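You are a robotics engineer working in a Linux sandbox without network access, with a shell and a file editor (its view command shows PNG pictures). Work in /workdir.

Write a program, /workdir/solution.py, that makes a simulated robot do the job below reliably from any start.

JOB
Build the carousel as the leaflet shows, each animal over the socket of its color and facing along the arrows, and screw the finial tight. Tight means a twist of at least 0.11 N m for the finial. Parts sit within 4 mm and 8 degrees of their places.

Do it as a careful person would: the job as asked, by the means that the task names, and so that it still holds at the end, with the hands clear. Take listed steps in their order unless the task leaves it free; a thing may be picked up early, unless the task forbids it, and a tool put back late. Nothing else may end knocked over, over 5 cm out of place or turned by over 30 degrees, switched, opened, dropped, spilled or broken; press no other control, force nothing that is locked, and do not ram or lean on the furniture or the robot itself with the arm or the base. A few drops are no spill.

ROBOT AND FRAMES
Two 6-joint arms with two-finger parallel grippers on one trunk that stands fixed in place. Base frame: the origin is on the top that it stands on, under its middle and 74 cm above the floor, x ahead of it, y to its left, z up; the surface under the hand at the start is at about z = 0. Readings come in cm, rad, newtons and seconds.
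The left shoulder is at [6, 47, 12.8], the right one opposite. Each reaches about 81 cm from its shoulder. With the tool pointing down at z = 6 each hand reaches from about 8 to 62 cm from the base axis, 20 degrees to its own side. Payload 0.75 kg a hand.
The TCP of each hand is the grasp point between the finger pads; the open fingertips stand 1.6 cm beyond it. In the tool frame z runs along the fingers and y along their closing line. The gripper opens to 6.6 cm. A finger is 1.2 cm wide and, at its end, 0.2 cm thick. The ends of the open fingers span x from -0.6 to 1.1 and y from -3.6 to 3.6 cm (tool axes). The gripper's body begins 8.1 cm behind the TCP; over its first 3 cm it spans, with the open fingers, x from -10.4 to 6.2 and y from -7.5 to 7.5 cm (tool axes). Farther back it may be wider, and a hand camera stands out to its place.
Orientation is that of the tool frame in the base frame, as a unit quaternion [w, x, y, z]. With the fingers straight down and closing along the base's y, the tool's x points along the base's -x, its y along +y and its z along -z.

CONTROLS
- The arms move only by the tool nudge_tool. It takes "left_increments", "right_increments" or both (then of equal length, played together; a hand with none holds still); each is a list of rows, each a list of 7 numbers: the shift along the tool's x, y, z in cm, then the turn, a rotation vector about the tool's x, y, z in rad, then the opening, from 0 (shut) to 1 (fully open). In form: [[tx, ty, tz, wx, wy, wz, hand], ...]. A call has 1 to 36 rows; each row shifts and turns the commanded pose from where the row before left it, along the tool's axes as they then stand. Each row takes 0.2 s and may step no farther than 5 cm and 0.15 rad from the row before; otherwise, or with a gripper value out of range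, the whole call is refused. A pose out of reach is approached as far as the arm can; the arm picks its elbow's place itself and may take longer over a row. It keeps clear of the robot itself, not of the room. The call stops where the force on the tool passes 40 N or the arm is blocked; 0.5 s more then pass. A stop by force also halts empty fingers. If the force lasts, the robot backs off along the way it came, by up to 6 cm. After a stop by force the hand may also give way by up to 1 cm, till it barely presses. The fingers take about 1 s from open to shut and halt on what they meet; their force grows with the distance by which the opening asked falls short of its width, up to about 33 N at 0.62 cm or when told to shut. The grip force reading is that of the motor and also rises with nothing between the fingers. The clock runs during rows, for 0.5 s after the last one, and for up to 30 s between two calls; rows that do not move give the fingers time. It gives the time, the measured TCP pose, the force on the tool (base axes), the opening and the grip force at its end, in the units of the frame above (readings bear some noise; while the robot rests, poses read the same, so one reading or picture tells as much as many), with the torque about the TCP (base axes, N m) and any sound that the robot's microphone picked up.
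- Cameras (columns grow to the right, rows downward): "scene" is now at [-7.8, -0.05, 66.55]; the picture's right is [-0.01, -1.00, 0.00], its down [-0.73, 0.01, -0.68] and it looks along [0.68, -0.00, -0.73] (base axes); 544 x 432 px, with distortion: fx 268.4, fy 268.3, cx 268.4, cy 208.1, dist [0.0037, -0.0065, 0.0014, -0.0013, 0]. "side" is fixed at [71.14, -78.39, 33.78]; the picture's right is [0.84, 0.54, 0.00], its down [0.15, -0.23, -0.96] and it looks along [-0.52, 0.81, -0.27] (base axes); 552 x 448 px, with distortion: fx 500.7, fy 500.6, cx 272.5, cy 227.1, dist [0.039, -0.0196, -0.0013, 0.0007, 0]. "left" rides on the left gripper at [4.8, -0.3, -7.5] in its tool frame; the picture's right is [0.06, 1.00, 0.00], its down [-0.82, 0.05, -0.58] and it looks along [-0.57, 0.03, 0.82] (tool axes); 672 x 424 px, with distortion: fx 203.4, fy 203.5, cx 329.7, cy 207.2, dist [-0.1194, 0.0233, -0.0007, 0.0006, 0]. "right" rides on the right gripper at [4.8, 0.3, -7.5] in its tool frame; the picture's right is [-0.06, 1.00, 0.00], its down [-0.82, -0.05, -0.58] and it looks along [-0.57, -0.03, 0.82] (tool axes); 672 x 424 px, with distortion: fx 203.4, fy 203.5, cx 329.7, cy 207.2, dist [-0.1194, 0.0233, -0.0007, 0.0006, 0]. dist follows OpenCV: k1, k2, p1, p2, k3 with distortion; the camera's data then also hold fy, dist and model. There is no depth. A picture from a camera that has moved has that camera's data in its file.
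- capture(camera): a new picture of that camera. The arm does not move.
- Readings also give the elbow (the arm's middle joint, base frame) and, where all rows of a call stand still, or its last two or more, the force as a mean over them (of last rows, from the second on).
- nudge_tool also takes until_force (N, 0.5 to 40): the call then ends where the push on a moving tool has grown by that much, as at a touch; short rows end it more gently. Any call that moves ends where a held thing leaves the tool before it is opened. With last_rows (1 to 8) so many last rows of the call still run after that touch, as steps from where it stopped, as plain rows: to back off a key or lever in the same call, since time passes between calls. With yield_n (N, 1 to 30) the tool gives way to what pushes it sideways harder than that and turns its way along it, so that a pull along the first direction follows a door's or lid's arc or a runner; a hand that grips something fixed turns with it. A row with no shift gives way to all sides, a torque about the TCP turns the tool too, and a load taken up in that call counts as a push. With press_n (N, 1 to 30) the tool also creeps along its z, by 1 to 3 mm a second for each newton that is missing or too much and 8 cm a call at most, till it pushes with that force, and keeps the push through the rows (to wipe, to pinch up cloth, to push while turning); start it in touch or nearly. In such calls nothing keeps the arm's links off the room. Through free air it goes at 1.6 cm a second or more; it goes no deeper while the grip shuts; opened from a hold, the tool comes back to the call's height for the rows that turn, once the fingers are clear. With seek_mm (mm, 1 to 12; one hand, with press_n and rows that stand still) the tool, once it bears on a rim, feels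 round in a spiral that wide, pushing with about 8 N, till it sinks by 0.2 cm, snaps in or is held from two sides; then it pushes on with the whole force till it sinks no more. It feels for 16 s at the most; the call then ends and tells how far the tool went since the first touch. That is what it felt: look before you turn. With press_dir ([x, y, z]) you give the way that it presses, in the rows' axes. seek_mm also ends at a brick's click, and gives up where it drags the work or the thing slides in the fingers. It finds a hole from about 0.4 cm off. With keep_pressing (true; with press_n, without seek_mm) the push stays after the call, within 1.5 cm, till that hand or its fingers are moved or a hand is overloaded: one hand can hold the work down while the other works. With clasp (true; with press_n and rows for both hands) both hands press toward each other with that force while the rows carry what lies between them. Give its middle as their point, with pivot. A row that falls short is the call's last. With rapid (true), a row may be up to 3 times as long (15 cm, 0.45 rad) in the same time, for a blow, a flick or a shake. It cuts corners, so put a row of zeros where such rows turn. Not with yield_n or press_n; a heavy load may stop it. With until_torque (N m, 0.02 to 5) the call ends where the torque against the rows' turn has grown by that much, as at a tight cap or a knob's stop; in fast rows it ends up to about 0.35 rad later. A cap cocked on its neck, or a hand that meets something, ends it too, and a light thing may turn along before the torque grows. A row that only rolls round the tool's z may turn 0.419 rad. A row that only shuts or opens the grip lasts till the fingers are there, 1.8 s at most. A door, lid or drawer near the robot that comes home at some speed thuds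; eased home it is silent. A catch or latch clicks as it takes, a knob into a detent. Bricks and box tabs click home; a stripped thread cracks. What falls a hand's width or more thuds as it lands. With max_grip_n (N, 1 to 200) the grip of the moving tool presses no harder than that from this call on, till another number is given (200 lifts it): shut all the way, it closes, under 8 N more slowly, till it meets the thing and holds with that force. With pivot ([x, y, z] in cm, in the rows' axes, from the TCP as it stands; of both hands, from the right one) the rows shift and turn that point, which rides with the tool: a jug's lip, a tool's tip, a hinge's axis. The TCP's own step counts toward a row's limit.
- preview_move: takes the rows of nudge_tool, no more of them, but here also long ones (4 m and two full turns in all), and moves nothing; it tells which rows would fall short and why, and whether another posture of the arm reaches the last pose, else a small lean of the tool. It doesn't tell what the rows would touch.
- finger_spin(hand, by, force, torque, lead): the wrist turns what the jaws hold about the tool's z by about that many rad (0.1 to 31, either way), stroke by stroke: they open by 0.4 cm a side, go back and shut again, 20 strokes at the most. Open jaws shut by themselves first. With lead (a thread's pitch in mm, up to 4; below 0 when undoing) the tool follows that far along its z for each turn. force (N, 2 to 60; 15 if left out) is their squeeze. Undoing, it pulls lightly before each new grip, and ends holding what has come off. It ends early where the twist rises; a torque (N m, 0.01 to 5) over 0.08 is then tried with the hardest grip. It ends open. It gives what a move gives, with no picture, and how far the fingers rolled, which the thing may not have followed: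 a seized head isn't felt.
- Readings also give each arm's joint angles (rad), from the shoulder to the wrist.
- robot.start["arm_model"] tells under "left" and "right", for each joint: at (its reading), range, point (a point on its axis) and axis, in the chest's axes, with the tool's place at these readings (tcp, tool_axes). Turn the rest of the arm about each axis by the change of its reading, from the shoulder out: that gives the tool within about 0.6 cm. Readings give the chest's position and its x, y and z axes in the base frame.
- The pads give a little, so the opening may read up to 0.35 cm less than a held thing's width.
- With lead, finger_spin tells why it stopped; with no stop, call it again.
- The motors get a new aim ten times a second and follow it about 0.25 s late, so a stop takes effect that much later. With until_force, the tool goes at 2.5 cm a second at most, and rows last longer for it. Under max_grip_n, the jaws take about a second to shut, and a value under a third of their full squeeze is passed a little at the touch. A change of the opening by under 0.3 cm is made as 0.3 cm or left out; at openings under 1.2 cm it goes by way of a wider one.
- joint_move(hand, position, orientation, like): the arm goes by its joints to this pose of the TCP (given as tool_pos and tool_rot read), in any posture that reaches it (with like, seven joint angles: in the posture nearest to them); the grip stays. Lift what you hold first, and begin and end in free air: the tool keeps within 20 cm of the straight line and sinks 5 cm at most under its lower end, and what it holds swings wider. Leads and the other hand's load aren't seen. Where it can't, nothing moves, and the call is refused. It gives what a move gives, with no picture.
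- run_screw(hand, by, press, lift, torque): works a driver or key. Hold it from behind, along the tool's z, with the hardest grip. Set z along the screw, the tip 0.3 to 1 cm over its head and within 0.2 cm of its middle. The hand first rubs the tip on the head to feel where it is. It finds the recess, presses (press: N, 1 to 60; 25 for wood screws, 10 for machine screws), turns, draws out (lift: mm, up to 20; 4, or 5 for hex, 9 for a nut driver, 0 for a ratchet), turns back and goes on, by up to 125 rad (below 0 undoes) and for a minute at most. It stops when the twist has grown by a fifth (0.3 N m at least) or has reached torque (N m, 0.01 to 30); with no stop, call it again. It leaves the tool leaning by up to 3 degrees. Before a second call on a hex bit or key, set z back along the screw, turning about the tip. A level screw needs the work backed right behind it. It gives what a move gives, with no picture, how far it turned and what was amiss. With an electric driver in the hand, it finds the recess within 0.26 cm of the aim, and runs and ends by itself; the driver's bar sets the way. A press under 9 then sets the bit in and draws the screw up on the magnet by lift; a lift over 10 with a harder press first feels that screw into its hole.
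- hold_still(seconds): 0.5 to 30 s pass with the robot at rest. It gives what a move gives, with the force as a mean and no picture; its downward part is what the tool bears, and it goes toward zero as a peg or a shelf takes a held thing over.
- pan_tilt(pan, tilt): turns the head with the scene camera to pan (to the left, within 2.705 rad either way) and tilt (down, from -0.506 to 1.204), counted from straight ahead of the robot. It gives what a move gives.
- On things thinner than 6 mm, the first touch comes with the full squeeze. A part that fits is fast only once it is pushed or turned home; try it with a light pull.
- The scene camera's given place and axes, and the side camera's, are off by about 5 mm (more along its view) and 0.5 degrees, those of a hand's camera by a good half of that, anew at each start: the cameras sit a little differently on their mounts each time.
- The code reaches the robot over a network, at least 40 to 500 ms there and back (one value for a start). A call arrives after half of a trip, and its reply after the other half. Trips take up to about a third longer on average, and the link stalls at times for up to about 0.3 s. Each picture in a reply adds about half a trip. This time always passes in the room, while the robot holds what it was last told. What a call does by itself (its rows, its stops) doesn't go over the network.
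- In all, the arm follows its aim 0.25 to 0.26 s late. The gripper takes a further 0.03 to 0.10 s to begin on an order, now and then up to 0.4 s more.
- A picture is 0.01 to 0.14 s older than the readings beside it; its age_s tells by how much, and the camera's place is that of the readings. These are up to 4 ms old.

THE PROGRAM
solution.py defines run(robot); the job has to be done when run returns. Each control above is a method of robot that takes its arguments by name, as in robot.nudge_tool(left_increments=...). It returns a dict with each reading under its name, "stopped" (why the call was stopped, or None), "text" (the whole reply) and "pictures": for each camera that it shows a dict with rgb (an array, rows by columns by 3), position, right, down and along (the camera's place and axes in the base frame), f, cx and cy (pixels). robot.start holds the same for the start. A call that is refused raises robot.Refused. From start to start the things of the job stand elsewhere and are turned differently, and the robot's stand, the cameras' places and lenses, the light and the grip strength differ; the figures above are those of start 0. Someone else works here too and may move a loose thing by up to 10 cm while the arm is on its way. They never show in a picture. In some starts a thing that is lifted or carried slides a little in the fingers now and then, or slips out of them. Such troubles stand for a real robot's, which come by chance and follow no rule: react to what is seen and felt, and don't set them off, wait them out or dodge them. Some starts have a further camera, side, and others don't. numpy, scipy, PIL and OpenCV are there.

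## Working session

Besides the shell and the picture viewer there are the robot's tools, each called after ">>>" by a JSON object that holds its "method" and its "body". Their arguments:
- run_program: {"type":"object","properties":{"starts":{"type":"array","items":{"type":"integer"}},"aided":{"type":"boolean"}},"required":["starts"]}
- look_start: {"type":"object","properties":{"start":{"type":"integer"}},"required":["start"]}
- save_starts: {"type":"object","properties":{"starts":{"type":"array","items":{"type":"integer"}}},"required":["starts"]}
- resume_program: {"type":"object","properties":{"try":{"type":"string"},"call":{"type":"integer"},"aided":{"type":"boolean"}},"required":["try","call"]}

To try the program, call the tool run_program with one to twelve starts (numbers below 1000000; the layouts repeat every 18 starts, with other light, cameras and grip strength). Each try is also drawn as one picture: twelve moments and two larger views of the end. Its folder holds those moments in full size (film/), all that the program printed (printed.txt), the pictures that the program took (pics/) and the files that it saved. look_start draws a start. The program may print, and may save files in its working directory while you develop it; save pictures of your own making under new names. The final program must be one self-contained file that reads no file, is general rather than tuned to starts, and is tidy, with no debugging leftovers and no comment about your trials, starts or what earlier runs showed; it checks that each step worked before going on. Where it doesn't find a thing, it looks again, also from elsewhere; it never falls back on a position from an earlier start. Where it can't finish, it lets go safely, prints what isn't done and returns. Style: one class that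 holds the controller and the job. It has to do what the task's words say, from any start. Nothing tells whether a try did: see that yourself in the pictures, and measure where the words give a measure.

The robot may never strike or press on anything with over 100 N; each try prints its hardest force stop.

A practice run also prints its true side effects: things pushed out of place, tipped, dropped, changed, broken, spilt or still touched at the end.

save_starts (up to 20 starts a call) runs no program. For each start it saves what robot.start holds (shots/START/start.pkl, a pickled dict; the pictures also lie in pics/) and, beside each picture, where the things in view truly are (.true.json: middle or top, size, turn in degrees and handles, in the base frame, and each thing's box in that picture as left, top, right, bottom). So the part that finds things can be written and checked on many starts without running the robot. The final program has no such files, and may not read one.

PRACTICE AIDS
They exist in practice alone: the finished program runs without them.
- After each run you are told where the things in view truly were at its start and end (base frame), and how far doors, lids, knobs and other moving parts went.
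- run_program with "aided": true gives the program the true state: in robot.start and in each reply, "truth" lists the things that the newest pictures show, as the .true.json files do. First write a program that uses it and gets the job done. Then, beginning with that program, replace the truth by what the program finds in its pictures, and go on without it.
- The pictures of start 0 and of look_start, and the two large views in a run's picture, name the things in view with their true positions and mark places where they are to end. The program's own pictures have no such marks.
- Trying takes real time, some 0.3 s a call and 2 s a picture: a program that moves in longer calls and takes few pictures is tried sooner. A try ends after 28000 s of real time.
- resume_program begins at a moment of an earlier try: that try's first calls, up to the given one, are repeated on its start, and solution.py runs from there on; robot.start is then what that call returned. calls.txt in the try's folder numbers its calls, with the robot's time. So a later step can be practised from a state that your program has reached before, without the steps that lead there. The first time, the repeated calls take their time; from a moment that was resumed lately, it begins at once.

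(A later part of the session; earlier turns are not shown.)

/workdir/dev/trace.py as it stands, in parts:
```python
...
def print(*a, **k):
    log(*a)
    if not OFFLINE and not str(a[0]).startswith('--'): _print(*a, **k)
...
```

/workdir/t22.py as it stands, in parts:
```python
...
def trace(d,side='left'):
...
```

```bash
cd /workdir && cat src/c_vision.py; cat dev/e20.py; cat build.py
```

```text
# -------------------------------------------------------------------- vision

# hue, half its range, least saturation, least brightness
PAINTS = {"purple": (270, 26, 0.28, 0.10), "blue": (219, 16, 0.42, 0.14), "teal": (173, 27, 0.22, 0.10),
          "green": (125, 32, 0.28, 0.10), "yellow": (48, 15, 0.52, 0.20), "orange": (23, 11, 0.58, 0.22),
          "red": (0, 13, 0.48, 0.15), "pink": (332, 19, 0.30, 0.22), "wood": (35, 13, 0.32, 0.25)}
BOARD_COLOR = np.array([0.38, 0.405, 0.435])


def ramp(value):
    return np.clip(0.5 + value, 0, 1)


def picture_pose(picture):
    left, _, right = np.linalg.svd(np.stack([picture["right"], picture["down"], picture["along"]], 1))
    pose = shift(picture["position"])
    pose[:3, :3] = left @ right
    return pose


def make_view(picture, pose, gain):
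    """A white-balanced picture with its camera's pose; `free` marks the pixels that nothing hides."""
    rgb = picture["rgb"] / np.float32(255)
    rgb *= np.float32(gain) + rgb ** 3 * np.float32(gain.mean() - gain)  # highlights carry less of the cast
    return SimpleNamespace(rgb=rgb, hsv=cv2.cvtColor(cv2.GaussianBlur(rgb, (0, 0), 0.6), cv2.COLOR_RGB2HSV),
                           picture=picture, pose=pose, free=np.ones(rgb.shape[:2], bool), paints={},
                           focal=np.array([picture["f"], picture.get("fy", picture["f"])]),
                           middle=np.array([picture["cx"], picture["cy"]]),
                           lens=np.array(picture.get("dist", np.zeros(5)), float))


def pixels(view, points):
    """Where points given in the camera's axes show in the picture."""
    depth = np.maximum(points[..., 2], 1e-3)
    x, y = points[..., 0] / depth, points[..., 1] / depth
    k1, k2, p1, p2, k3 = view.lens
    square = np.minimum(x * x + y * y, 6)
    scale = 1 + square * (k1 + square * (k2 + square * k3))
    return view.middle + view.focal * np.stack([x * scale + 2 * p1 * x * y + p2 * (square + 2 * x * x),
                                                y * scale + 2 * p2 * x * y + p1 * (square + 2 * y * y)], -1)


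def project(view, points):
    return pixels(view, carry(inverse(view.pose), points))


def sight(view, spots):
    """Lines of sight through pixels, in the camera's axes and at depth one."""
    flat = ((np.asarray(spots, float) - view.middle) / view.focal).reshape(-1, 1, 2)
    flat = cv2.undistortPointsIter(flat, np.eye(3), view.lens, None, None, (3, 30, 1e-9))[:, 0]
    return np.c_[flat, np.ones(len(flat))]


def ground(view, spots, height):
    """The points at a height that show in these pixels."""
    rays, eye = sight(view, spots) @ view.pose[:3, :3].T, view.pose[:3, 3]
    return eye + rays * (height - eye[2]) / np.minimum(rays[:, 2:], -1e-3)


def paint_map(view, paint):
    """How much each pixel looks like a paint, from 0 to 1."""
    if paint not in view.paints:
        hue, saturation, value = np.moveaxis(view.hsv, 2, 0)
        if paint == "steel":
            match = np.ones(value.shape)
        elif paint == "board":
            match = ramp((view.rgb[..., 2] - view.rgb[..., 0]) / (value + 0.05) / 0.08) * ramp((0.42 - saturation) / 0.1)
        elif paint == "white":
            match = ramp((value - 0.15) / 0.1) * ramp((0.28 - saturation) / 0.1)
        elif paint == "brass":
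            glint = ramp((value - 0.55) / 0.1) * ramp((saturation - 0.15) / 0.08) * ramp((11 - np.abs(hue - 57)) / 4)
            match = np.max([paint_map(view, "yellow"), glint, view.picture["rgb"].min(2) > 245], 0)
        elif paint == "striped":
            blend = ramp((22 - np.abs((hue + 180) % 360 - 180)) / 6) * ramp((saturation - 0.1) / 0.08)
            match = np.maximum(paint_map(view, "red"), ramp((value - 0.5) / 0.15) * np.maximum(blend, ramp((0.16 - saturation) / 0.08)))
        else:
            middle, span, vivid, bright = PAINTS[paint]
            match = (ramp((span - np.abs((hue - middle + 180) % 360 - 180)) / 6)
                     * ramp((saturation - vivid) / 0.12) * ramp((value - bright) / 0.08))
        view.paints[paint] = match.astype(np.float32)
    return view.paints[paint]


def read_mask(mask, spots, border=4):
    """A mask's values at pixels; false near and beyond the picture's border."""
    spots = np.rint(spots)
    inside = np.all((spots >= border) & (spots < np.array(mask.shape[::-1]) - border), -1)
    inside[inside] = mask[spots[inside][:, 1].astype(int), spots[inside][:, 0].astype(int)] > 0
    return inside


def widen(mask, reach):
    disc = cv2.getStructuringElement(cv2.MORPH_ELLIPSE, (2 * reach + 1, 2 * reach + 1))
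    return cv2.dilate(mask.astype(np.uint8), disc) > 0


def outline(view, corners, spacing):
    """Points along the outline of a convex piece, and the outline's direction at each, in the camera's axes."""
    ahead = corners[corners[:, 2] > 0.3]
    if len(ahead) < 3:
        return np.zeros((0, 3)), np.zeros((0, 3))
    starts = ahead[cv2.convexHull(np.float32(ahead[:, :2] / ahead[:, 2:]), returnPoints=False)[:, 0]]
    ends = np.roll(starts, -1, 0)
    spans = np.minimum(length(pixels(view, ends) - pixels(view, starts)), 900) + 1e-6
    bounds = np.r_[0, np.cumsum(spans)]
    count = int(np.clip(bounds[-1] / spacing, 10, 300))
    marks = (np.arange(count) + 0.5) / count * bounds[-1]
    edge = np.searchsorted(bounds, marks) - 1
    share = (marks - bounds[edge]) / spans[edge]
    share = share * starts[edge, 2] / (share * starts[edge, 2] + (1 - share) * ends[edge, 2])
    along = (ends - starts)[edge]
    return starts[edge] + share[:, None] * along, unit(along)


def fill(mask, spots):
    if len(spots):
        cv2.fillPoly(mask, [np.int32(np.clip(spots, -4000, 4000) * 8)], 1, shift=3)


def silhouette(view, pieces, pose):
    """The pixels that convex pieces at a pose cover."""
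    mask = np.zeros(view.free.shape, np.uint8)
    seen = inverse(view.pose) @ pose
    for corners in pieces:
        fill(mask, pixels(view, outline(view, carry(seen, corners), 2)[0]))
    return mask > 0


def find_edges(view, spots, normals, paint, reach, shade):
    """How far along each normal an edge lies, in pixels, and whether there is one.

    At the edge the paint ends (shade 0) or falls into shade (1), or the shade ends (-1).
    """
    steps = np.arange(-reach - 3, reach + 3.1, 0.5)
    grid = np.float32(spots[:, None] + steps[:, None] * normals[:, None])
    colors = cv2.remap(view.rgb, grid, None, cv2.INTER_CUBIC)
    middle = np.arange(6, len(steps) - 6)
    change = colors[:, middle - 1] - colors[:, middle + 1]
    slope = np.maximum(change.sum(2) * 0.6 * shade, 0) if shade else length(change)
    score = slope / (slope + 0.1) * np.exp(-0.5 * (steps[middle] / (reach + 1)) ** 2)
    match = cv2.remap(paint_map(view, paint), grid, None, cv2.INTER_LINEAR)
    match = (match + np.roll(match, 1, 1) + np.roll(match, -1, 1)) / 3
    if shade >= 0:
        score *= match[:, middle - 3]
    if shade <= 0 and paint not in ("white", "steel"):
        score *= 1 - match[:, middle + 4]
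    best = middle[score.argmax(1)]
    across = colors[np.arange(len(best))[:, None], best[:, None] + np.arange(-4, 5)]
    step = across[:, 0] - across[:, -1]
    contrast = np.sum(step ** 2, 1) + 1e-6
    cover = np.clip(np.sum((across - across[:, -1:]) * step[:, None], 2) / contrast[:, None], -0.2, 1.2)
    offsets = steps[best] - 2.25 + 0.5 * cover.sum(1)
    return offsets, (score.max(1) > 0.12) & (np.abs(offsets - steps[best]) < 1.1) & (contrast > 0.005)


def leeway(eye, points, ring):
    """How far inside the other end of a bore the lines from an eye through points pass."""
    hits = eye + (points - eye) * (ring[:, 2:].mean() - eye[2]) / (points[:, 2:] - eye[2] + 1e-9)
    return BORE - length(hits[:, :2])


def contours(view, shape, seen):
    """A shape's visible outlines and bore rims: points in the camera's axes, their pixels, normals, paint and kind."""
    curves = []
    for paint, pieces in shape.coats.items():
        outlines, covered = [outline(view, carry(seen, corners), 3) for corners in pieces], None
        if len(pieces) > 1:
            covered = np.zeros(view.free.shape, np.uint8)
            for points, _ in outlines:
                fill(covered, pixels(view, points))
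        curves.append((*(np.concatenate(part) for part in zip(*outlines)), paint, covered, 0))
    eye = inverse(seen)[:3, 3]
    for bore in shape.rims:
        if bore.facing * unit(eye - bore.points.mean(0))[2] > 0.4:
            along = bore.facing * unit(np.roll(bore.points, -1, 0) - np.roll(bore.points, 1, 0)) @ seen[:3, :3].T
            edges = [(bore.points, np.ones(len(along), bool), 1)]
            if bore.beyond is not None:
                near, far = leeway(eye, bore.points, bore.beyond), leeway(eye, bore.beyond, bore.points)
                edges = [(bore.points, near < -0.13, 1), (bore.points, near > 0, 0),
                         (bore.beyond, far > 0.1, -1), (bore.beyond, (far > 0) & (far <= 0.1), 0)]
            curves += [(carry(seen, points[chosen]), along[chosen], bore.paint, None, shade) for points, chosen, shade in edges]
    for points, along, paint, covered, shade in curves:
        spots = pixels(view, points)
        tangents = unit(pixels(view, points + 1e-3 * along) - spots)
        normals = np.stack([tangents[:, 1], -tangents[:, 0]], 1)
        usable = read_mask(view.free, spots) & (length(points) < 2.4 * points[:, 2])
        if covered is not None:
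            usable &= ~read_mask(covered, spots + 1.8 * normals)
        if usable.any():
            yield points[usable], spots[usable], normals[usable], paint, shade


def match_contour(view, shape, seen, reach):
    """Pairs points on a shape's contour with edges in the picture; `seen` is its pose in the camera's axes."""
    found, tried = [(np.zeros((0, 3)), np.zeros((0, 2)), np.zeros(0))], 0
    for points, spots, normals, paint, shade in contours(view, shape, seen):
        offsets, good = find_edges(view, spots, normals, paint, reach, shade)
        found.append((carry(inverse(seen), points[good]), normals[good], (np.sum(spots * normals, 1) + offsets)[good]))
        tried += len(points)
    return *(np.concatenate(f) for f in zip(*found)), tried


def align(pairs, place, spread, reaches, start=None):
    """Fits parameters so that contours lie on the pictures' edges.

    `pairs` lists (view, shape); `place(parameters)` gives each shape's pose in its camera's axes;
    `spread` tells how far from zero each parameter is expected. Returns the parameters and the
    share of the visible contour that lies on an edge.
    """
    spread = np.asarray(spread, float)
    values = np.zeros(len(spread)) if start is None else np.array(start, float)
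    share = 0.0
    for reach in reaches:
        matches = [match_contour(view, shape, seen, reach) for (view, shape), seen in zip(pairs, place(values))]

        def misses(trial):
            return np.concatenate([np.sum(pixels(view, carry(seen, points)) * normals, 1) - edges
                                   for (view, _), seen, (points, normals, edges, _) in zip(pairs, place(trial), matches)])

        miss = misses(values)
        slopes = np.stack([(misses(values + 1e-4 * step) - miss) / 1e-4 for step in np.eye(len(values))], 1)
        for _ in range(3):
            weights = 1 / (1 + (4 * miss / reach) ** 2) / max(1, reach / 2)
            change = np.linalg.solve(slopes.T @ (slopes * weights[:, None]) + np.diag(spread ** -2),
                                     -slopes.T @ (miss * weights) - values / spread ** 2)
            values, miss = values + change, miss + slopes @ change
        share = np.sum(np.exp(-miss ** 2)) / max(12, sum(match[3] for match in matches))
    return values, share


def fit_pose(views, shape, pose, spread, reaches=(6, 4, 3, 2, 2), pivot=None):
    """Refines a shape's pose; `spread` holds shifts along, then turns about the axes of `pivot`."""
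    pivot = shift(spot_of(pose, shape.middle)) if pivot is None else pivot
    eyes, local = [inverse(view.pose) @ pivot for view in views], inverse(pivot) @ pose

    def place(step):
        moved = twist(step) @ local
        return [eye @ moved for eye in eyes]

    step, share = align([(view, shape) for view in views], place, spread, reaches)
    return pivot @ twist(step) @ local, share


def best_fit(view, shape, poses, spread, reaches=(6, 4, 3, 2, 2), pivot=None, enough=0.7):
    """The best fit from several guesses, the likeliest first, and its score from 0 to 1."""
    best = (poses[0], 0.0)
    for k, pose in enumerate(poses):
        pose, share = fit_pose([view], shape, pose, spread, reaches, pivot)
        score = share * min(1.0, 1.15 * coverage(view, shape, pose)[1])
        if score > best[1] + 0.08 * (k > 0):
            best = (pose, score)
        if best[1] > enough:
            break
    return best


def find_blobs(view, paint, least, allowed=True, bridge=0):
    """Masks of the connected patches of a paint, largest first; gaps up to twice `bridge` are closed."""
    painted = ~widen(~widen((paint_map(view, paint) > 0.5) & allowed, int(bridge)), int(bridge))
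    count, labels, stats, _ = cv2.connectedComponentsWithStats(np.uint8(painted & view.free & allowed))
    areas = stats[:, cv2.CC_STAT_AREA]
    return [labels == k for k in sorted(range(1, count), key=lambda k: -areas[k])[:12] if areas[k] >= least]


def centroid(mask):
    return np.argwhere(mask).mean(0)[::-1]


def nearest_blob(view, paint, spot, size):
    """The patch of a paint that best passes for a thing of a size near a spot, or None."""
    scale = view.focal[0] / length(spot - view.pose[:3, 3])
    middle = project(view, [spot])[0]
    blobs = [(length(centroid(blob) - middle) / scale + 0.5 * abs(np.log(blob.sum() / (size * scale) ** 2)), k, blob)
             for k, blob in enumerate(find_blobs(view, paint, 0.12 * (size * scale) ** 2, bridge=size * scale / 25))]
    return min(blobs)[2] if blobs and min(blobs)[0] < 3.5 + size / 4 else None


def tangent_planes(view, blob):
    """Planes through the camera that touch a patch all round, as normals and offsets."""
    rim = np.argwhere(widen(blob, 1) & ~blob)[:, ::-1]
    rays = unit(sight(view, rim) @ view.pose[:3, :3].T)
    middle = unit(rays.mean(0))
    across = unit(np.cross(middle, view.pose[:3, 1]))
    ways = carry(turn(Z, np.arange(24) * 15 * DEG), [(1, 0, 0)])[:, 0, :2] @ np.array([across, np.cross(middle, across)])
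    reaches = rays @ ways.T / (rays @ middle)[:, None]
    normals = unit(ways - (reaches.max(0) - 0.5 / view.focal[0])[:, None] * middle)
    normals = normals[read_mask(view.free, rim[reaches.argmax(0)])]
    return normals, normals @ view.pose[:3, 3]


def attitudes(shape):
    """Orientations that cover all the ways in which a part may stand, lie or lean."""
    if shape.radius > 5:
        return np.eye(4)[None]
    rings = [(lean, max(1, round(np.sin(lean * DEG) * 28))) for lean in range(0, 91 if shape.two_ended else 181, 15)]
    axes = np.concatenate([turn(Z, np.arange(count) * 2 * np.pi / count) @ turn(Y, lean * DEG) for lean, count in rings])
    spins = turn(Z, np.arange(1 if shape.rounded else 24) * 15 * DEG)
    return (axes[:, None] @ spins).reshape(-1, 4, 4)


def agreement(views, blobs, shape, pose):
    """How well a shape's silhouettes match the patches, from 0 to 1."""
    shares = []
    for view, blob in zip(views, blobs):
        drawn = silhouette(view, shape.pieces, pose) & view.free
        patch = np.zeros(blob.shape, np.uint8)
        cv2.drawContours(patch, cv2.findContours(np.uint8(blob), cv2.RETR_EXTERNAL, cv2.CHAIN_APPROX_SIMPLE)[0], -1, 1, -1)
        shares.append(np.sum(drawn & (patch > 0)) / np.sum(drawn | (patch > 0)))
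    return np.mean(shares)


def coverage(view, shape, pose):
    """The share of a shape's silhouette that is in plain view, and the share of that which bears its paints."""
    drawn = silhouette(view, shape.pieces, pose)
    visible = drawn & view.free
    painted = np.max([paint_map(view, paint)[visible] for paint in shape.coats], 0)
    return visible.sum() / max(1, drawn.sum()), painted.sum() / max(1, visible.sum())


def turn_to_sockets(views, pose):
    """Turns the platform's pose until its sockets lie on their colors."""
    poses = pose @ turn(Z, np.arange(180) * 2 * DEG)
    votes = np.zeros(len(poses))
    for view, paint in product(views, SOCKET_PAINTS):
        spots = carry(poses, lathe([(0.7, SOCKET_TOP)], socket_spot(paint), 8))
        votes += read_mask(paint_map(view, paint) > 0.5, project(view, spots)).sum(1)
    return poses[votes.argmax()]


def locate(views, shape, spot):
    """A part's pose near a spot, in whatever attitude, and how well it explains the views (0 to 1)."""
    size = np.prod(np.ptp(shape.corners, axis=0)) ** (1 / 3) if shape.radius < 5 else 1.4 * shape.radius
    found = [(view, nearest_blob(view, "brass" if shape is WASHER else shape.patch, spot, size)) for view in views]
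    views, blobs = [view for view, blob in found if blob is not None], [blob for _, blob in found if blob is not None]
    if len(views) < 2:
        return None, 0.0
    normals, offsets = (np.concatenate(part) for part in zip(*map(tangent_planes, views, blobs)))
    if len(normals) < 16:
        return None, 0.0
    turned = attitudes(shape)
    goals = offsets - np.array([(corners @ normals.T).max(0) for corners in carry(turned, shape.corners - shape.middle)])
    weights = np.ones(goals.shape)
    for _ in range(4):
        weighted = weights[..., None] * normals
        middles = np.linalg.solve(np.swapaxes(weighted, 1, 2) @ normals + 1e-3 * np.eye(3),
                                  (np.sum(weighted * goals[..., None], 1) + 1e-3 * spot)[..., None])[..., 0]
        weights = 1 / (1 + ((middles @ normals.T - goals) / 0.15) ** 2)
    misfit, best = -np.log(weights).mean(1), (None, 0.0)
    for _ in range(4 if shape.rounded else 10):
        k = misfit.argmin()
        if np.isinf(misfit[k]):
            break
        pose = shift(middles[k]) @ turned[k] @ shift(-shape.middle)
        if shape is PLATFORM:
            pose = turn_to_sockets(views, pose)
        pose, share = fit_pose(views, shape, pose, [0.5] * 3 + [0.3] * 3, (6, 4, 3, 2, 2))
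        fit = coverage(views[0], shape, pose)[1] if shape.radius > 5 else agreement(views, blobs, shape, pose)
        best = max(best, (pose, (fit + share) / 2), key=lambda option: option[1])
        likeness = np.einsum("nij,ij->nj", turned[:, :3, :3], turned[k, :3, :3])
        misfit[(likeness[:, 2] if shape.rounded else likeness.min(1)) > np.cos(25 * DEG)] = np.inf
    return best


def settle(views, shape, pose):
    """Takes a part that nearly stands or lies flat to do so, where the views bear that out."""
    middle, ways = spot_of(pose, shape.middle), pose[:3, :3].T
    ups = [ways[2], -ways[2], *([unit(UP - ways[2] * ways[2, 2])] if shape.rounded else [ways[1], -ways[1]])]
    up = max(ups, key=lambda way: way[2])
    if up[2] < np.cos(9 * DEG):
        return pose
    level = shift(middle) @ twist(np.r_[0, 0, 0, np.cross(up, UP)]) @ shift(-middle) @ pose
    level, share = fit_pose(views, shape, level, [0.3, 0.3, 0.3, 1e-4, 1e-4, 0.2], (3, 2, 2))
    return level if share > 0.85 * fit_pose(views, shape, pose, [1e-4] * 6, (2,))[1] else pose


_N = Counter()
def _count(b, ok, x, *a):
    _N['bad'] += not ok
    if _N['bad'] == 12 and not ok: raise KeyboardInterrupt
_wrap('attempt', _count)
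def job(r):
    if SAVED:
        b = restore(r, SAVED); b.prepare = lambda: None
        vars(b).setdefault('shunned', []); vars(b).setdefault('tight', False)
        for a in b.arms:
            if not hasattr(a, 'adrift'): a.adrift = True
        b.read(r.start)
    else: b = CarouselBuilder(r)
    try: b.build()
    except KeyboardInterrupt: print('ABORTED')
    finally: mark(b, 'end'); b.finish()
def run(robot): harness(robot, job, 4500)
import sys,glob,pickle
core=''.join(open(f).read() for f in sorted(glob.glob('src/[a-y]_*.py')))
if len(sys.argv)>1:
    extra='BASE_CALL, SAVED = 0, None\n'
    if len(sys.argv)>2: extra='BASE_CALL, SAVED = %s, %r\n'%(sys.argv[3],pickle.load(open('runs/%s/marks.pkl'%sys.argv[2],'rb'))[int(sys.argv[3])])
    open('solution.py','w').write(core+'\n'+extra+open('dev/guard.py').read()+open('dev/harness.py').read()+open('dev/trace.py').read()+open(sys.argv[1]).read())
else:
    open('solution.py','w').write(core+open('src/z_run.py').read())
```

```bash
cd /workdir && cat t41.py; ls runs | tail -12; cat dev/trace.py; timeout 100 python3 t41.py v $(ls runs | grep ^023) | grep -i -E "canopy|platform|drum|washer|ring|total|mean" | head -60
```

```text
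# entry statistics from traces
import sys,re,collections,numpy as np
S=collections.defaultdict(list); part=[]
for r in [a for a in sys.argv[1:] if a!='v']:
    name=None; dabs=0
    for l in open('runs/%s/trace.txt'%r):
        m=re.match(r'-- (.*) \S+ call',l)
        if m: name=m.group(1)
        if l.startswith('  mouth'): mouth=np.array(re.findall(r'-?\d+\.\d+',l),float)
        if l.startswith('  enter') and name!='finial':
            P=np.array(re.findall(r'-?\d+\.\d+',l),float).reshape(-1,3); i=0; ok='True' in l
            while i<len(P):
                dabs+=1
                if P[i,2]<-3 and i+1<len(P):
                    if not(ok and i+2==len(P)): part.append('%s %s %s'%(r[9:],name,P[i:i+2].tolist()))
                    i+=2
                else: i+=1
            if ok: S[name].append((dabs,mouth[:2]+P[-2,:2],mouth[:2])); dabs=0
for n,v in S.items(): print('%-12s'%n,' '.join(str(d) for d,_,_ in v))
for n in ('canopy','crown ring','yellow drum'): print(n,'in at',[a.round(1).tolist() for _,a,_ in S[n]],'\n     sighted',[a.round(1).tolist() for _,_,a in S[n]])
print(len(part),'partial'); 
if 'v' in sys.argv: print('\n'.join(part))
022_start0
022_start12
022_start16
022_start3
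022_start4
022_start9
023_start0
023_start12
023_start16
023_start3
023_start4
023_start9
# ---- tracing
RAW = dict(vars(CarouselBuilder))
def _wrap(name, after, before=None):
    f = getattr(CarouselBuilder, name)
    def g(b, *a, **k):
        x = before(b, *a, **k) if before else None
        r = f(b, *a, **k)
        if after: after(b, r, x, *a, **k)
        return r
    setattr(CarouselBuilder, name, g)
_f = lambda v, d=1: '[' + ' '.join('%.*f' % (d, x) for x in v) + ']'
_K = np.array([10, 10, 10, 57.3, 57.3, 57.3])
_c = lambda b: BASE_CALL + len(b.robot.log)
_LOG = []
_print = print
def log(*a):
    s = ' '.join(map(str, a)); _LOG.append(s)
    if OFFLINE: _print(s, flush=True)
    else: open('trace.txt', 'a').write(s + '\n')
OFFLINE = False
def print(*a, **k):
    log(*a)
    if not OFFLINE and not str(a[0]).startswith('--'): _print(*a, **k)
def _pads(h, h0): P = shift([0.35, 0, 1]); return _f(untwist(inverse(P) @ h @ inverse(h0) @ P) * _K)
_wrap('plan', lambda b, m, x, th, st: log(' plan', m.arm.name, 'cost %.1f w %.1f' % (m.cost, m.width), 'tilt %.0f' % (180 - lean_of(m.hold) / DEG), 'at', _f(th.pose[:3, 3]), 'lean %.0f' % (lean_of(th.pose) / DEG), '' if m.rest is None else 'rest ' + _f(m.rest[:3, 3])))
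_wrap('feel', lambda b, v, h0, arm: log('  feel', _c(b), _pads(arm.hold, h0), 'sh %.2f w %.2f' % (arm.share, arm.width)), lambda b, arm: arm.hold)
_wrap('sight_mouth', lambda b, r, x, v, st: log('  mouth', _f((r[0] - st.mouth) * 10), 'sh %.2f' % r[1]))
_wrap('examine', lambda b, r, x, t: log(' examine', _c(b), x, '->', t.shape.name if r else None, _f(t.pose[:3, 3]), 'lean %.0f' % (lean_of(t.pose) / DEG)), lambda b, t: t.shape.name)
_wrap('survey', lambda b, r, x, v, reg: v.focal[0] < 240 and log(' sweep', _c(b)))
_yaw = lambda b: np.r_[heading(b.seated(PLATFORM).pose[:3, 0]) / DEG, b.seated(PLATFORM).pose[:2, 3] * 10]
_wrap('track_platform', lambda b, r, y0, v: log('  platform', _f(_yaw(b)), 'JUMP' * int(abs(wrap((_yaw(b) - y0)[0] * DEG)) > 5 * DEG)), lambda b, v: _yaw(b))
_M = {}
for _n in ('enter', 'catch_thread'):
    _wrap(_n, lambda b, r, x, arm, mouth, probes: log('  enter', r, ' '.join(_M['log'])), lambda b, arm, mouth, probes: _M.update(mouth=mouth, log=[]))
_wrap('nod', lambda b, r, x, arm, h, free: free or _M['log'].append(_f((b.tip(arm) - _M['mouth']) * 10)))
_wrap('release', None, lambda b, arm: log('  release', _c(b), _f(b.tip(arm), 2), 'F', _f(b.robot.last[arm.name + '_force'], 0)))
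_wrap('straighten', None, lambda b, t, g: print(' straighten', t.shape.name, _c(b), _f(untwist(inverse(g) @ t.pose) * _K)))
_wrap('sight_finial', lambda b, r, x, arm: log('  finial', _c(b), _f(b.seated(FINIAL).pose[:3, 3], 2), 'gap %.2f' % r, 'Tz %.2f' % _M.get('tz', 0)))
_wrap('play', None, lambda b, arm, c, **k: _M.update(tz=b.robot.last[arm.name + '_torque'][2]) if k.get('max_grip_n') == 200 else None)
_wrap('anchor', lambda b, r, x, arm: log('  anchor', _c(b), x, 'adrift' * arm.adrift), lambda b, arm: (b.robot.last.get('stopped') or '')[:70])
_wrap('advance', None, lambda b, s, k: mark(b, s.name + ' ' + str(k)))
_wrap('tighten', None, lambda b: mark(b, 'tighten'))
_fp, _cv = fit_pose, coverage
def fit_pose(views, shape, pose, spread, *a, **k):
    r = _fp(views, shape, pose, spread, *a, **k)
    if list(spread) == [0.2, 0.2, 0.3, 0.02, 0.02, 0.15]: log('  verify', shape.name, _f(untwist(inverse(pose) @ r[0]) * _K), 'sh %.2f' % r[1], 'cov', _f(_cv(views[0], shape, r[0]), 2))
    return r
washer       1 1 2 2 1 5
platform     8 2 1 1 3 4
teal drum    1 1 2 1 1 1
yellow drum  2 1 2 4 1 1
canopy       48 19 5 12 2 3
crown ring   7 3 7 2 1 2
canopy in at [[-0.1, 0.6], [1.2, -1.8], [0.0, -2.0], [1.8, -3.3], [-1.9, -0.4], [0.1, -2.2]] 
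crown ring in at [[-1.2, -0.1], [1.4, -1.5], [-0.6, 0.2], [2.5, -0.4], [-1.0, 0.5], [0.0, 1.5]] 
yellow drum in at [[0.6, -1.2], [-0.8, 0.2], [-0.9, -2.2], [0.0, -2.0], [0.2, -1.5], [-0.9, -0.9]] 
0 platform [[-0.2, -0.5, -5.2], [-0.0, -0.4, -6.1]]
0 platform [[0.6, -0.1, -5.9], [1.5, -0.5, -6.0]]
0 platform [[0.1, -0.7, -6.2], [0.2, -0.8, -6.1]]
0 yellow drum [[-0.7, -0.8, -6.0], [-0.4, -1.3, -6.8]]
0 canopy [[1.0, -2.2, -6.5], [1.2, -1.8, -6.7]]
0 canopy [[1.2, -1.5, -5.5], [1.4, -0.7, -6.6]]
0 canopy [[1.4, -2.1, -6.8], [1.4, -2.1, -6.9]]
0 canopy [[1.1, -1.5, -6.7], [1.3, -1.3, -6.8]]
0 canopy [[1.3, -2.0, -4.3], [1.5, -1.6, -7.1]]
0 canopy [[0.7, 1.7, -4.6], [1.3, 2.4, -5.9]]
0 crown ring [[1.2, -0.9, -7.1], [1.3, -0.9, -7.1]]
0 crown ring [[0.9, -0.4, -6.2], [1.1, -0.7, -7.2]]
0 crown ring [[-0.7, -1.0, -7.0], [-0.5, -0.9, -7.0]]
0 crown ring [[1.1, 0.1, -4.3], [1.1, 0.4, -7.1]]
16 washer [[0.5, -0.5, -7.1], [0.6, -0.9, -7.2]]
16 canopy [[0.1, -2.4, -4.2], [0.6, -1.8, -6.9]]
16 canopy [[-0.4, -1.0, -6.5], [-0.2, -0.8, -6.6]]
3 washer [[-1.0, 0.2, -4.8], [-0.7, -0.7, -6.3]]
3 yellow drum [[-1.9, -1.2, -5.5], [-1.7, -1.3, -7.3]]
3 yellow drum [[-0.4, 0.1, -3.3], [0.3, -0.1, -7.0]]
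4 platform [[0.6, -0.1, -7.0], [0.6, -0.3, -7.1]]
4 platform [[0.6, -0.4, -5.0], [1.5, -0.9, -7.3]]
9 washer [[-0.6, -0.3, -6.0], [-0.4, -0.4, -7.0]]
9 washer [[0.5, 0.3, -6.2], [0.4, 0.1, -6.7]]
9 washer [[1.4, -1.0, -6.6], [1.3, -1.0, -6.9]]
9 washer [[-0.9, 0.4, -6.2], [-0.8, 0.4, -7.0]]
9 platform [[0.3, -0.7, -6.9], [0.4, -1.0, -6.8]]
9 platform [[0.6, -0.5, -6.3], [0.7, -0.9, -6.6]]
9 platform [[1.0, -0.9, -6.7], [1.0, -1.1, -6.9]]
```

```bash
cd /workdir && timeout 100 python3 t41.py $(ls runs | grep ^023); for s in 0 12 16 3; do echo == $s; awk '/^-- canopy/{p=1} /^-- crown/{p=0} p' runs/023_start$s/trace.txt | grep -v -E "verify|platform" | cut -c1-260 | head -24; done
```

```text
washer       1 1 2 2 1 5
platform     8 2 1 1 3 4
teal drum    1 1 2 1 1 1
yellow drum  2 1 2 4 1 1
pole         1 6 2 1 1 1 1 6 2 4 1 6 2 1 1 1 2 2 3 1 2 2 1 3
short bead   1 2 2 2 10 1 4 1 1 1 1 1
long bead    1 1 3 1 1 2 6 4 4 1 3 1
rabbit       5 1 2 1 1 1
duck         3 2 1 1 1 5
snail        2 9 5 2 2 7
whale        1 1 3 2 1 1 1
canopy       48 19 5 12 2 3
crown ring   7 3 7 2 1 2
canopy in at [[-0.1, 0.6], [1.2, -1.8], [0.0, -2.0], [1.8, -3.3], [-1.9, -0.4], [0.1, -2.2]] 
     sighted [[-2.6, 2.0], [1.2, -3.6], [-0.6, -1.1], [2.3, -2.7], [-2.7, -0.2], [-1.9, -1.6]]
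crown ring in at [[-1.2, -0.1], [1.4, -1.5], [-0.6, 0.2], [2.5, -0.4], [-1.0, 0.5], [0.0, 1.5]] 
     sighted [[-1.1, 0.5], [-0.1, -1.9], [0.9, 0.1], [1.4, -0.3], [-0.7, -0.9], [0.3, 1.5]]
yellow drum in at [[0.6, -1.2], [-0.8, 0.2], [-0.9, -2.2], [0.0, -2.0], [0.2, -1.5], [-0.9, -0.9]] 
     sighted [[0.8, 0.1], [-1.2, 1.4], [-0.6, -1.4], [1.8, -0.8], [-0.0, -1.0], [-1.6, 0.1]]
37 partial
== 0
-- canopy None call 755 t 1234.1
 plan right cost 1.2 w 2.6 tilt 45 at [6.1 -21.2 1.3] lean 0 
  feel 776 [-0.1 0.8 -0.3 -0.0 0.2 -0.0] sh 0.88 w 2.52
-- canopy None call 776 t 1264.9
  feel 779 [-0.1 0.2 -0.0 0.2 -0.0 0.0] sh 0.61 w 2.52
  mouth [-1.5 -2.6 -0.0] sh 0.50
  feel 781 [0.0 -0.1 0.0 0.1 -0.0 -0.1] sh 0.67 w 2.52
  enter False [-0.0 1.1 1.4] [1.0 0.2 1.1] [2.6 -0.2 0.8] [-1.1 1.7 1.4]
Setback: the canopy does not go in
-- canopy None call 805 t 1326.3
  feel 807 [-0.1 0.1 -0.1 0.1 -1.3 0.1] sh 0.63 w 2.52
  mouth [-1.2 -2.1 -0.0] sh 0.55
  feel 811 [0.0 0.0 0.0 0.1 -0.0 -0.1] sh 0.65 w 2.52
  enter False [-0.1 -0.6 1.2] [-0.2 0.9 1.3] [-1.0 1.7 1.5] [-0.7 1.0 1.2] [-1.9 -1.6 1.5] [-1.1 2.5 0.9] [0.4 -1.2 1.2]
Setback: the canopy does not go in
-- canopy None call 853 t 1418.1
  feel 855 [-0.0 -0.1 0.0 0.1 -0.1 -0.1] sh 0.62 w 2.52
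  mouth [-0.8 -1.8 -0.0] sh 0.64
  feel 857 [-0.0 0.0 0.0 -0.0 0.1 -0.0] sh 0.69 w 2.52
  enter False [-0.6 -1.2 1.0] [1.8 -0.6 1.1] [-1.5 0.9 1.4] [0.8 1.0 1.1] [-1.4 -0.7 1.2] [-0.9 -0.6 1.2] [-1.2 3.0 1.2]
Setback: the canopy does not go in
-- canopy None call 899 t 1508.0
  feel 901 [0.0 -0.0 -0.0 0.0 -0.1 0.0] sh 0.62 w 2.52
  mouth [-1.3 -2.0 -0.0] sh 0.60
== 12
-- canopy None call 654 t 1067.2
 plan right cost 1.2 w 2.6 tilt 45 at [9.0 -22.0 1.3] lean 0 
  feel 671 [0.3 0.3 0.5 -0.2 0.3 0.0] sh 0.78 w 2.52
-- canopy None call 671 t 1093.2
  feel 673 [0.2 -0.0 0.1 -0.2 -0.1 0.2] sh 0.83 w 2.52
  mouth [2.7 4.1 0.0] sh 0.43
  feel 676 [-0.1 0.0 0.1 0.1 0.0 0.1] sh 0.68 w 2.52
  enter False [-0.7 -1.2 1.4] [-1.8 1.2 1.3] [1.2 -0.0 1.6] [-1.8 -0.0 1.4]
Setback: the canopy does not go in
-- canopy None call 700 t 1149.2
  feel 702 [0.0 -0.0 -0.1 -0.2 -0.0 0.1] sh 0.81 w 2.52
  mouth [0.3 4.3 0.0] sh 0.56
  feel 705 [-0.1 0.0 0.1 0.0 0.0 0.0] sh 0.64 w 2.52
  enter False [-1.0 0.5 1.4] [0.3 0.6 1.5] [-0.9 1.0 1.8] [1.0 1.0 1.4] [-0.1 -0.4 1.4] [0.1 2.2 1.7] [1.2 0.0 1.5]
Setback: the canopy does not go in
-- canopy None call 745 t 1234.7
  feel 747 [0.1 -0.0 -0.1 -0.1 -0.1 0.1] sh 0.82 w 2.52
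  mouth [-6.1 -1.2 -0.0] sh 0.69
  feel 751 [-0.2 0.0 0.0 -0.0 0.1 0.2] sh 0.69 w 2.52
  enter False [-0.2 1.0 1.6] [1.9 0.1 1.5] [-1.5 1.6 1.7] [1.1 1.7 1.5] [-2.7 -0.9 1.6] [0.2 -1.6 1.8] [-0.8 4.3 1.7]
Setback: the canopy does not go in
-- canopy None call 790 t 1319.2
  feel 792 [0.2 -0.0 -0.0 -0.0 -0.1 -0.1] sh 0.82 w 2.52
  mouth [1.2 -3.6 -0.0] sh 0.61
== 16
-- canopy None call 828 t 1307.6
 plan right cost 1.2 w 2.6 tilt 45 at [9.0 -22.1 1.3] lean 0 
  feel 846 [0.3 0.7 0.5 -0.2 0.2 -0.3] sh 0.79 w 2.57
-- canopy None call 846 t 1331.9
  feel 848 [-0.1 0.1 -0.0 0.0 0.0 0.1] sh 0.75 w 2.55
  mouth [-0.7 -1.6 -0.0] sh 0.69
  feel 850 [-0.0 0.0 -0.0 0.2 0.0 -0.2] sh 0.71 w 2.55
  enter False [0.1 -2.4 -4.2] [0.6 -1.8 -6.9] [-0.4 0.8 1.5] [1.2 0.6 1.4] [-0.4 -1.0 -6.5] [-0.2 -0.8 -6.6]
Setback: the canopy does not go in
-- canopy None call 872 t 1378.1
  feel 874 [-0.0 0.0 0.1 0.0 -0.6 0.3] sh 0.73 w 2.55
  mouth [-0.6 -1.1 -0.0] sh 0.55
  feel 879 [-0.0 0.0 -0.0 -0.1 0.0 -0.0] sh 0.71 w 2.55
  feel 887 [-0.1 -0.1 -0.1 0.2 -2.4 -0.0] sh 0.79 w 2.55
  enter True [0.6 -0.9 -10.3] [0.9 -0.8 -10.3]
  release 888 [0.02 -0.00 14.17] F [-2 -5 3]
== 3
-- canopy None call 734 t 1200.8
 sweep 743
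 plan right cost 1.2 w 2.6 tilt 45 at [9.0 -22.1 1.3] lean 0 
  feel 751 [-1.3 0.6 -1.3 -0.1 0.4 -0.1] sh 0.77 w 2.55
-- canopy None call 751 t 1228.7
  feel 753 [-0.0 0.3 0.1 0.2 -0.1 0.1] sh 0.65 w 2.55
  mouth [-1.2 -2.6 -0.0] sh 0.73
  feel 756 [0.0 0.0 -0.0 -0.0 0.0 -0.1] sh 0.67 w 2.55
  enter False [1.2 0.3 1.7] [0.2 0.4 2.0] [2.3 1.0 1.8] [-2.1 -0.1 2.2]
Setback: the canopy does not go in
-- canopy None call 780 t 1282.1
  feel 782 [-0.1 -0.1 0.1 -0.0 -1.5 0.2] sh 0.64 w 2.55
  mouth [-1.5 -1.7 -0.0] sh 0.62
  feel 786 [0.0 0.0 -0.2 0.0 0.1 -0.2] sh 0.65 w 2.55
  enter False [0.2 -0.2 2.0] [2.2 -0.0 1.9] [-1.2 0.3 2.0] [-0.0 0.3 1.9] [0.2 0.3 1.7] [-1.3 -0.5 1.9] [1.5 0.5 1.6]
Setback: the canopy does not go in
-- canopy None call 828 t 1369.5
  feel 830 [-0.3 -0.1 -0.1 0.2 -3.9 0.1] sh 0.84 w 2.55
  mouth [2.3 -2.7 0.0] sh 0.69
  feel 832 [0.1 0.0 -0.1 0.0 -0.0 0.0] sh 0.69 w 2.55
  feel 844 [-0.2 -0.0 -0.0 -0.2 -4.5 -0.1] sh 0.67 w 2.54
  enter True [-0.5 -0.6 -3.9] [-0.5 -0.2 -8.5]
  release 845 [0.22 -0.11 14.19] F [-0 -1 4]
```

```bash
cd /workdir && cat > t43.py <<'EOF'
# dab outcomes per part (same grip), plotted around nominal
import sys,re,numpy as np,cv2
sets=[]
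for r in sys.argv[1:]:
    name=None; cur=[]
    for l in open('runs/%s/trace.txt'%r):
        m=re.match(r'-- (.*) \S+ call',l)
        if m: name=m.group(1)
        if l.startswith('  mouth'): mouth=np.array(re.findall(r'-?\d+\.\d+',l),float)
        if l.startswith('  enter') and name!='finial':
            P=np.array(re.findall(r'-?\d+\.\d+',l),float).reshape(-1,3); i=0; ok='True' in l
            while i<len(P):
                if P[i,2]<-3 and i+1<len(P):
                    cur.append((*(P[i,:2]+mouth[:2]),2 if ok and i+2==len(P) else 1,*mouth[:2])); i+=2
                else: cur.append((*(P[i,:2]+mouth[:2]),0,*mouth[:2])); i+=1
        if l.startswith('  release'):
            if len(cur)>=4: sets.append((r[9:]+' '+name,np.array(cur)))
            cur=[]
W=200; cols=7; img=np.full(((len(sets)+cols-1)//cols*W,cols*W,3),255,np.uint8)
for k,(n,P) in enumerate(sets):
    o=np.array([k%cols*W+W/2,k//cols*W+W/2]); c=P[-1,:2] if P[-1,2]==2 else P[:,:2].mean(0)
    px=lambda p: tuple(np.int32(o+(p-c)*16).tolist())
    cv2.rectangle(img,tuple(np.int32(o-W/2).tolist()),tuple(np.int32(o+W/2).tolist()),(200,200,200))
    cv2.circle(img,px(c),int(1.75*16),(200,200,200))
    for j,p in enumerate(P):
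        cv2.circle(img,px(p[:2]),4,[(0,0,255),(0,160,255),(0,160,0)][int(p[2])],-1); cv2.drawMarker(img,px(p[3:5]),(255,0,0),0,8)
    cv2.putText(img,n,tuple(np.int32(o-[W/2-3,W/2-14]).tolist()),0,0.45,(0,0,0))
cv2.imwrite('v/dabs.png',img); print(len(sets))
EOF
python3 t43.py $(ls runs | grep -E "^023")
```

```text
25
```

View /workdir/v/dabs.png

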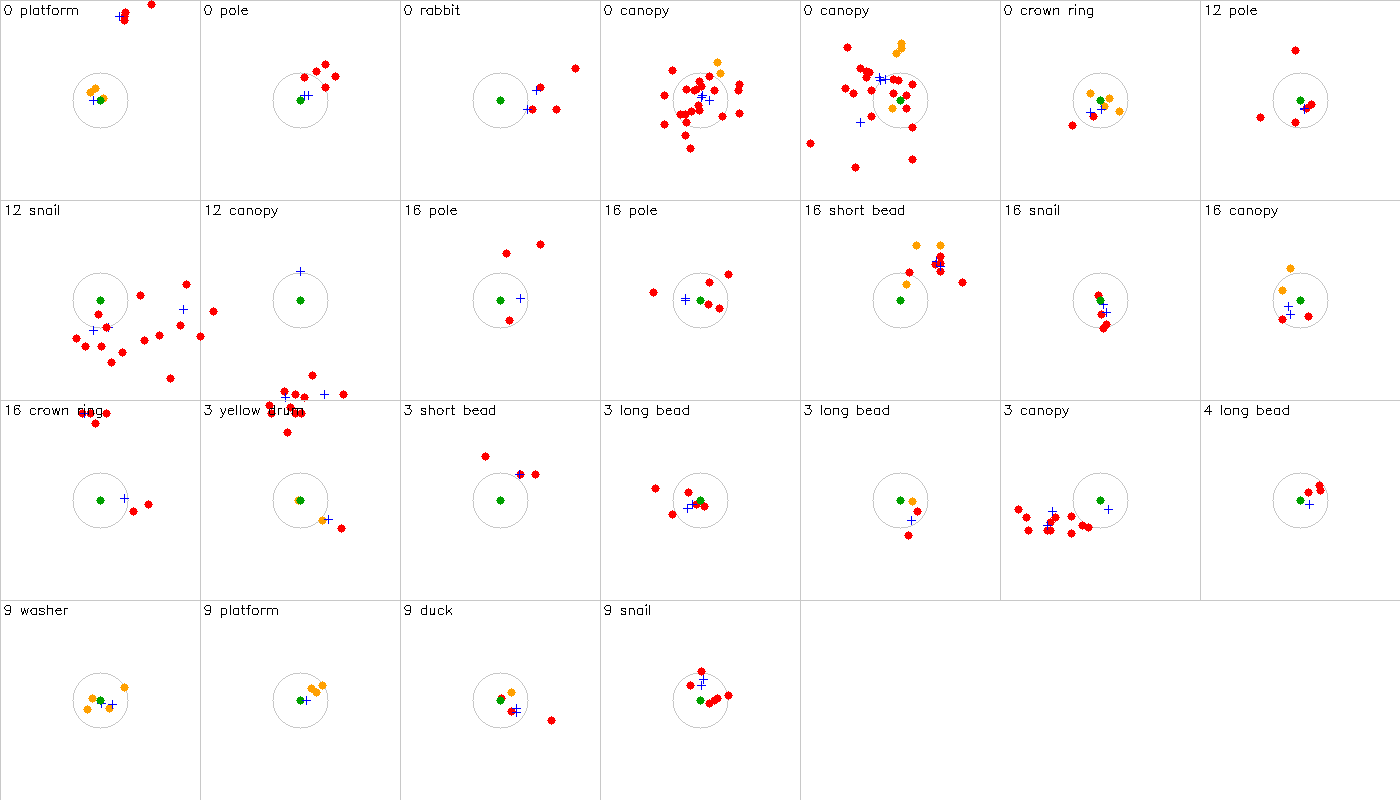

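```bash
cd /workdir && ls runs/023_start0 | head -20; cat t39.py; python3 t39.py 023_start0 023_start9 | cut -c1-200 | tail -30
```

```text
calls.txt
film
film.png
log.pkl
marks.pkl
pics
printed.txt
solution.py
trace.txt
views.pkl
# finial truth along the tightening
import pickle,sys,numpy as np
for r in sys.argv[1:]:
    st,log=pickle.load(open('runs/%s/log.pkl'%r,'rb')); out=[]
    first=next((i for i,(n,k,x) in enumerate(log) if 'until_torque' in k),None)
    if first is None: print(r,'no strokes'); continue
    for i,(n,k,x) in enumerate(log[first-12:],first-11):
        if isinstance(x,str): continue
        if n=='capture':
            T={t['name']:t for t in x.get('truth',[])}; f=next((t for n,t in T.items() if 'finial' in n),None); b=next((t for n,t in T.items() if 'base' in n or 'mast' in n),None); c=T.get('crown ring')
            out.append('%d:%s%s%s'%(i,'' if f is None else 'z%.1f y%.0f t%s'%(f['centre'][2],f['yaw'],f.get('tilt')),'' if b is None else ' B%.0f'%b['yaw'],'' if c is None else ' R%.0f'%c['yaw']))
        if 'until_torque' in k:
            h='left' if 'left_increments' in k else 'right'; out.append('(%.2f g%.0f%s)'%(x[h+'_torque'][2],x[h+'_finger_force'],' STOP' if x['stopped'] else ''))
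    print(r,' '.join(out[:4]),'...',' '.join(out[-11:]))
023_start0 1252: R-121 1254: R-121 (0.12 g20) 1261: R-121 ... 1373: R-122 (0.11 g18) 1383: R-123 (0.09 g19) 1389: R-123 (0.13 g19) 1395: R-123 (-0.15 g20 STOP) 1402: R-123 (-0.23 g19 STOP) 1413: R-123
023_start9 828: R-154 830: R-154 (0.09 g20) 839: R-155 ... 974: R-166 (0.08 g20) 984: R-166 (0.07 g20) 994: R-166 (0.10 g20) 1000: R-166 (-0.16 g20 STOP) 1011: R-166 (-0.23 g20 STOP) 1022: R-166
```

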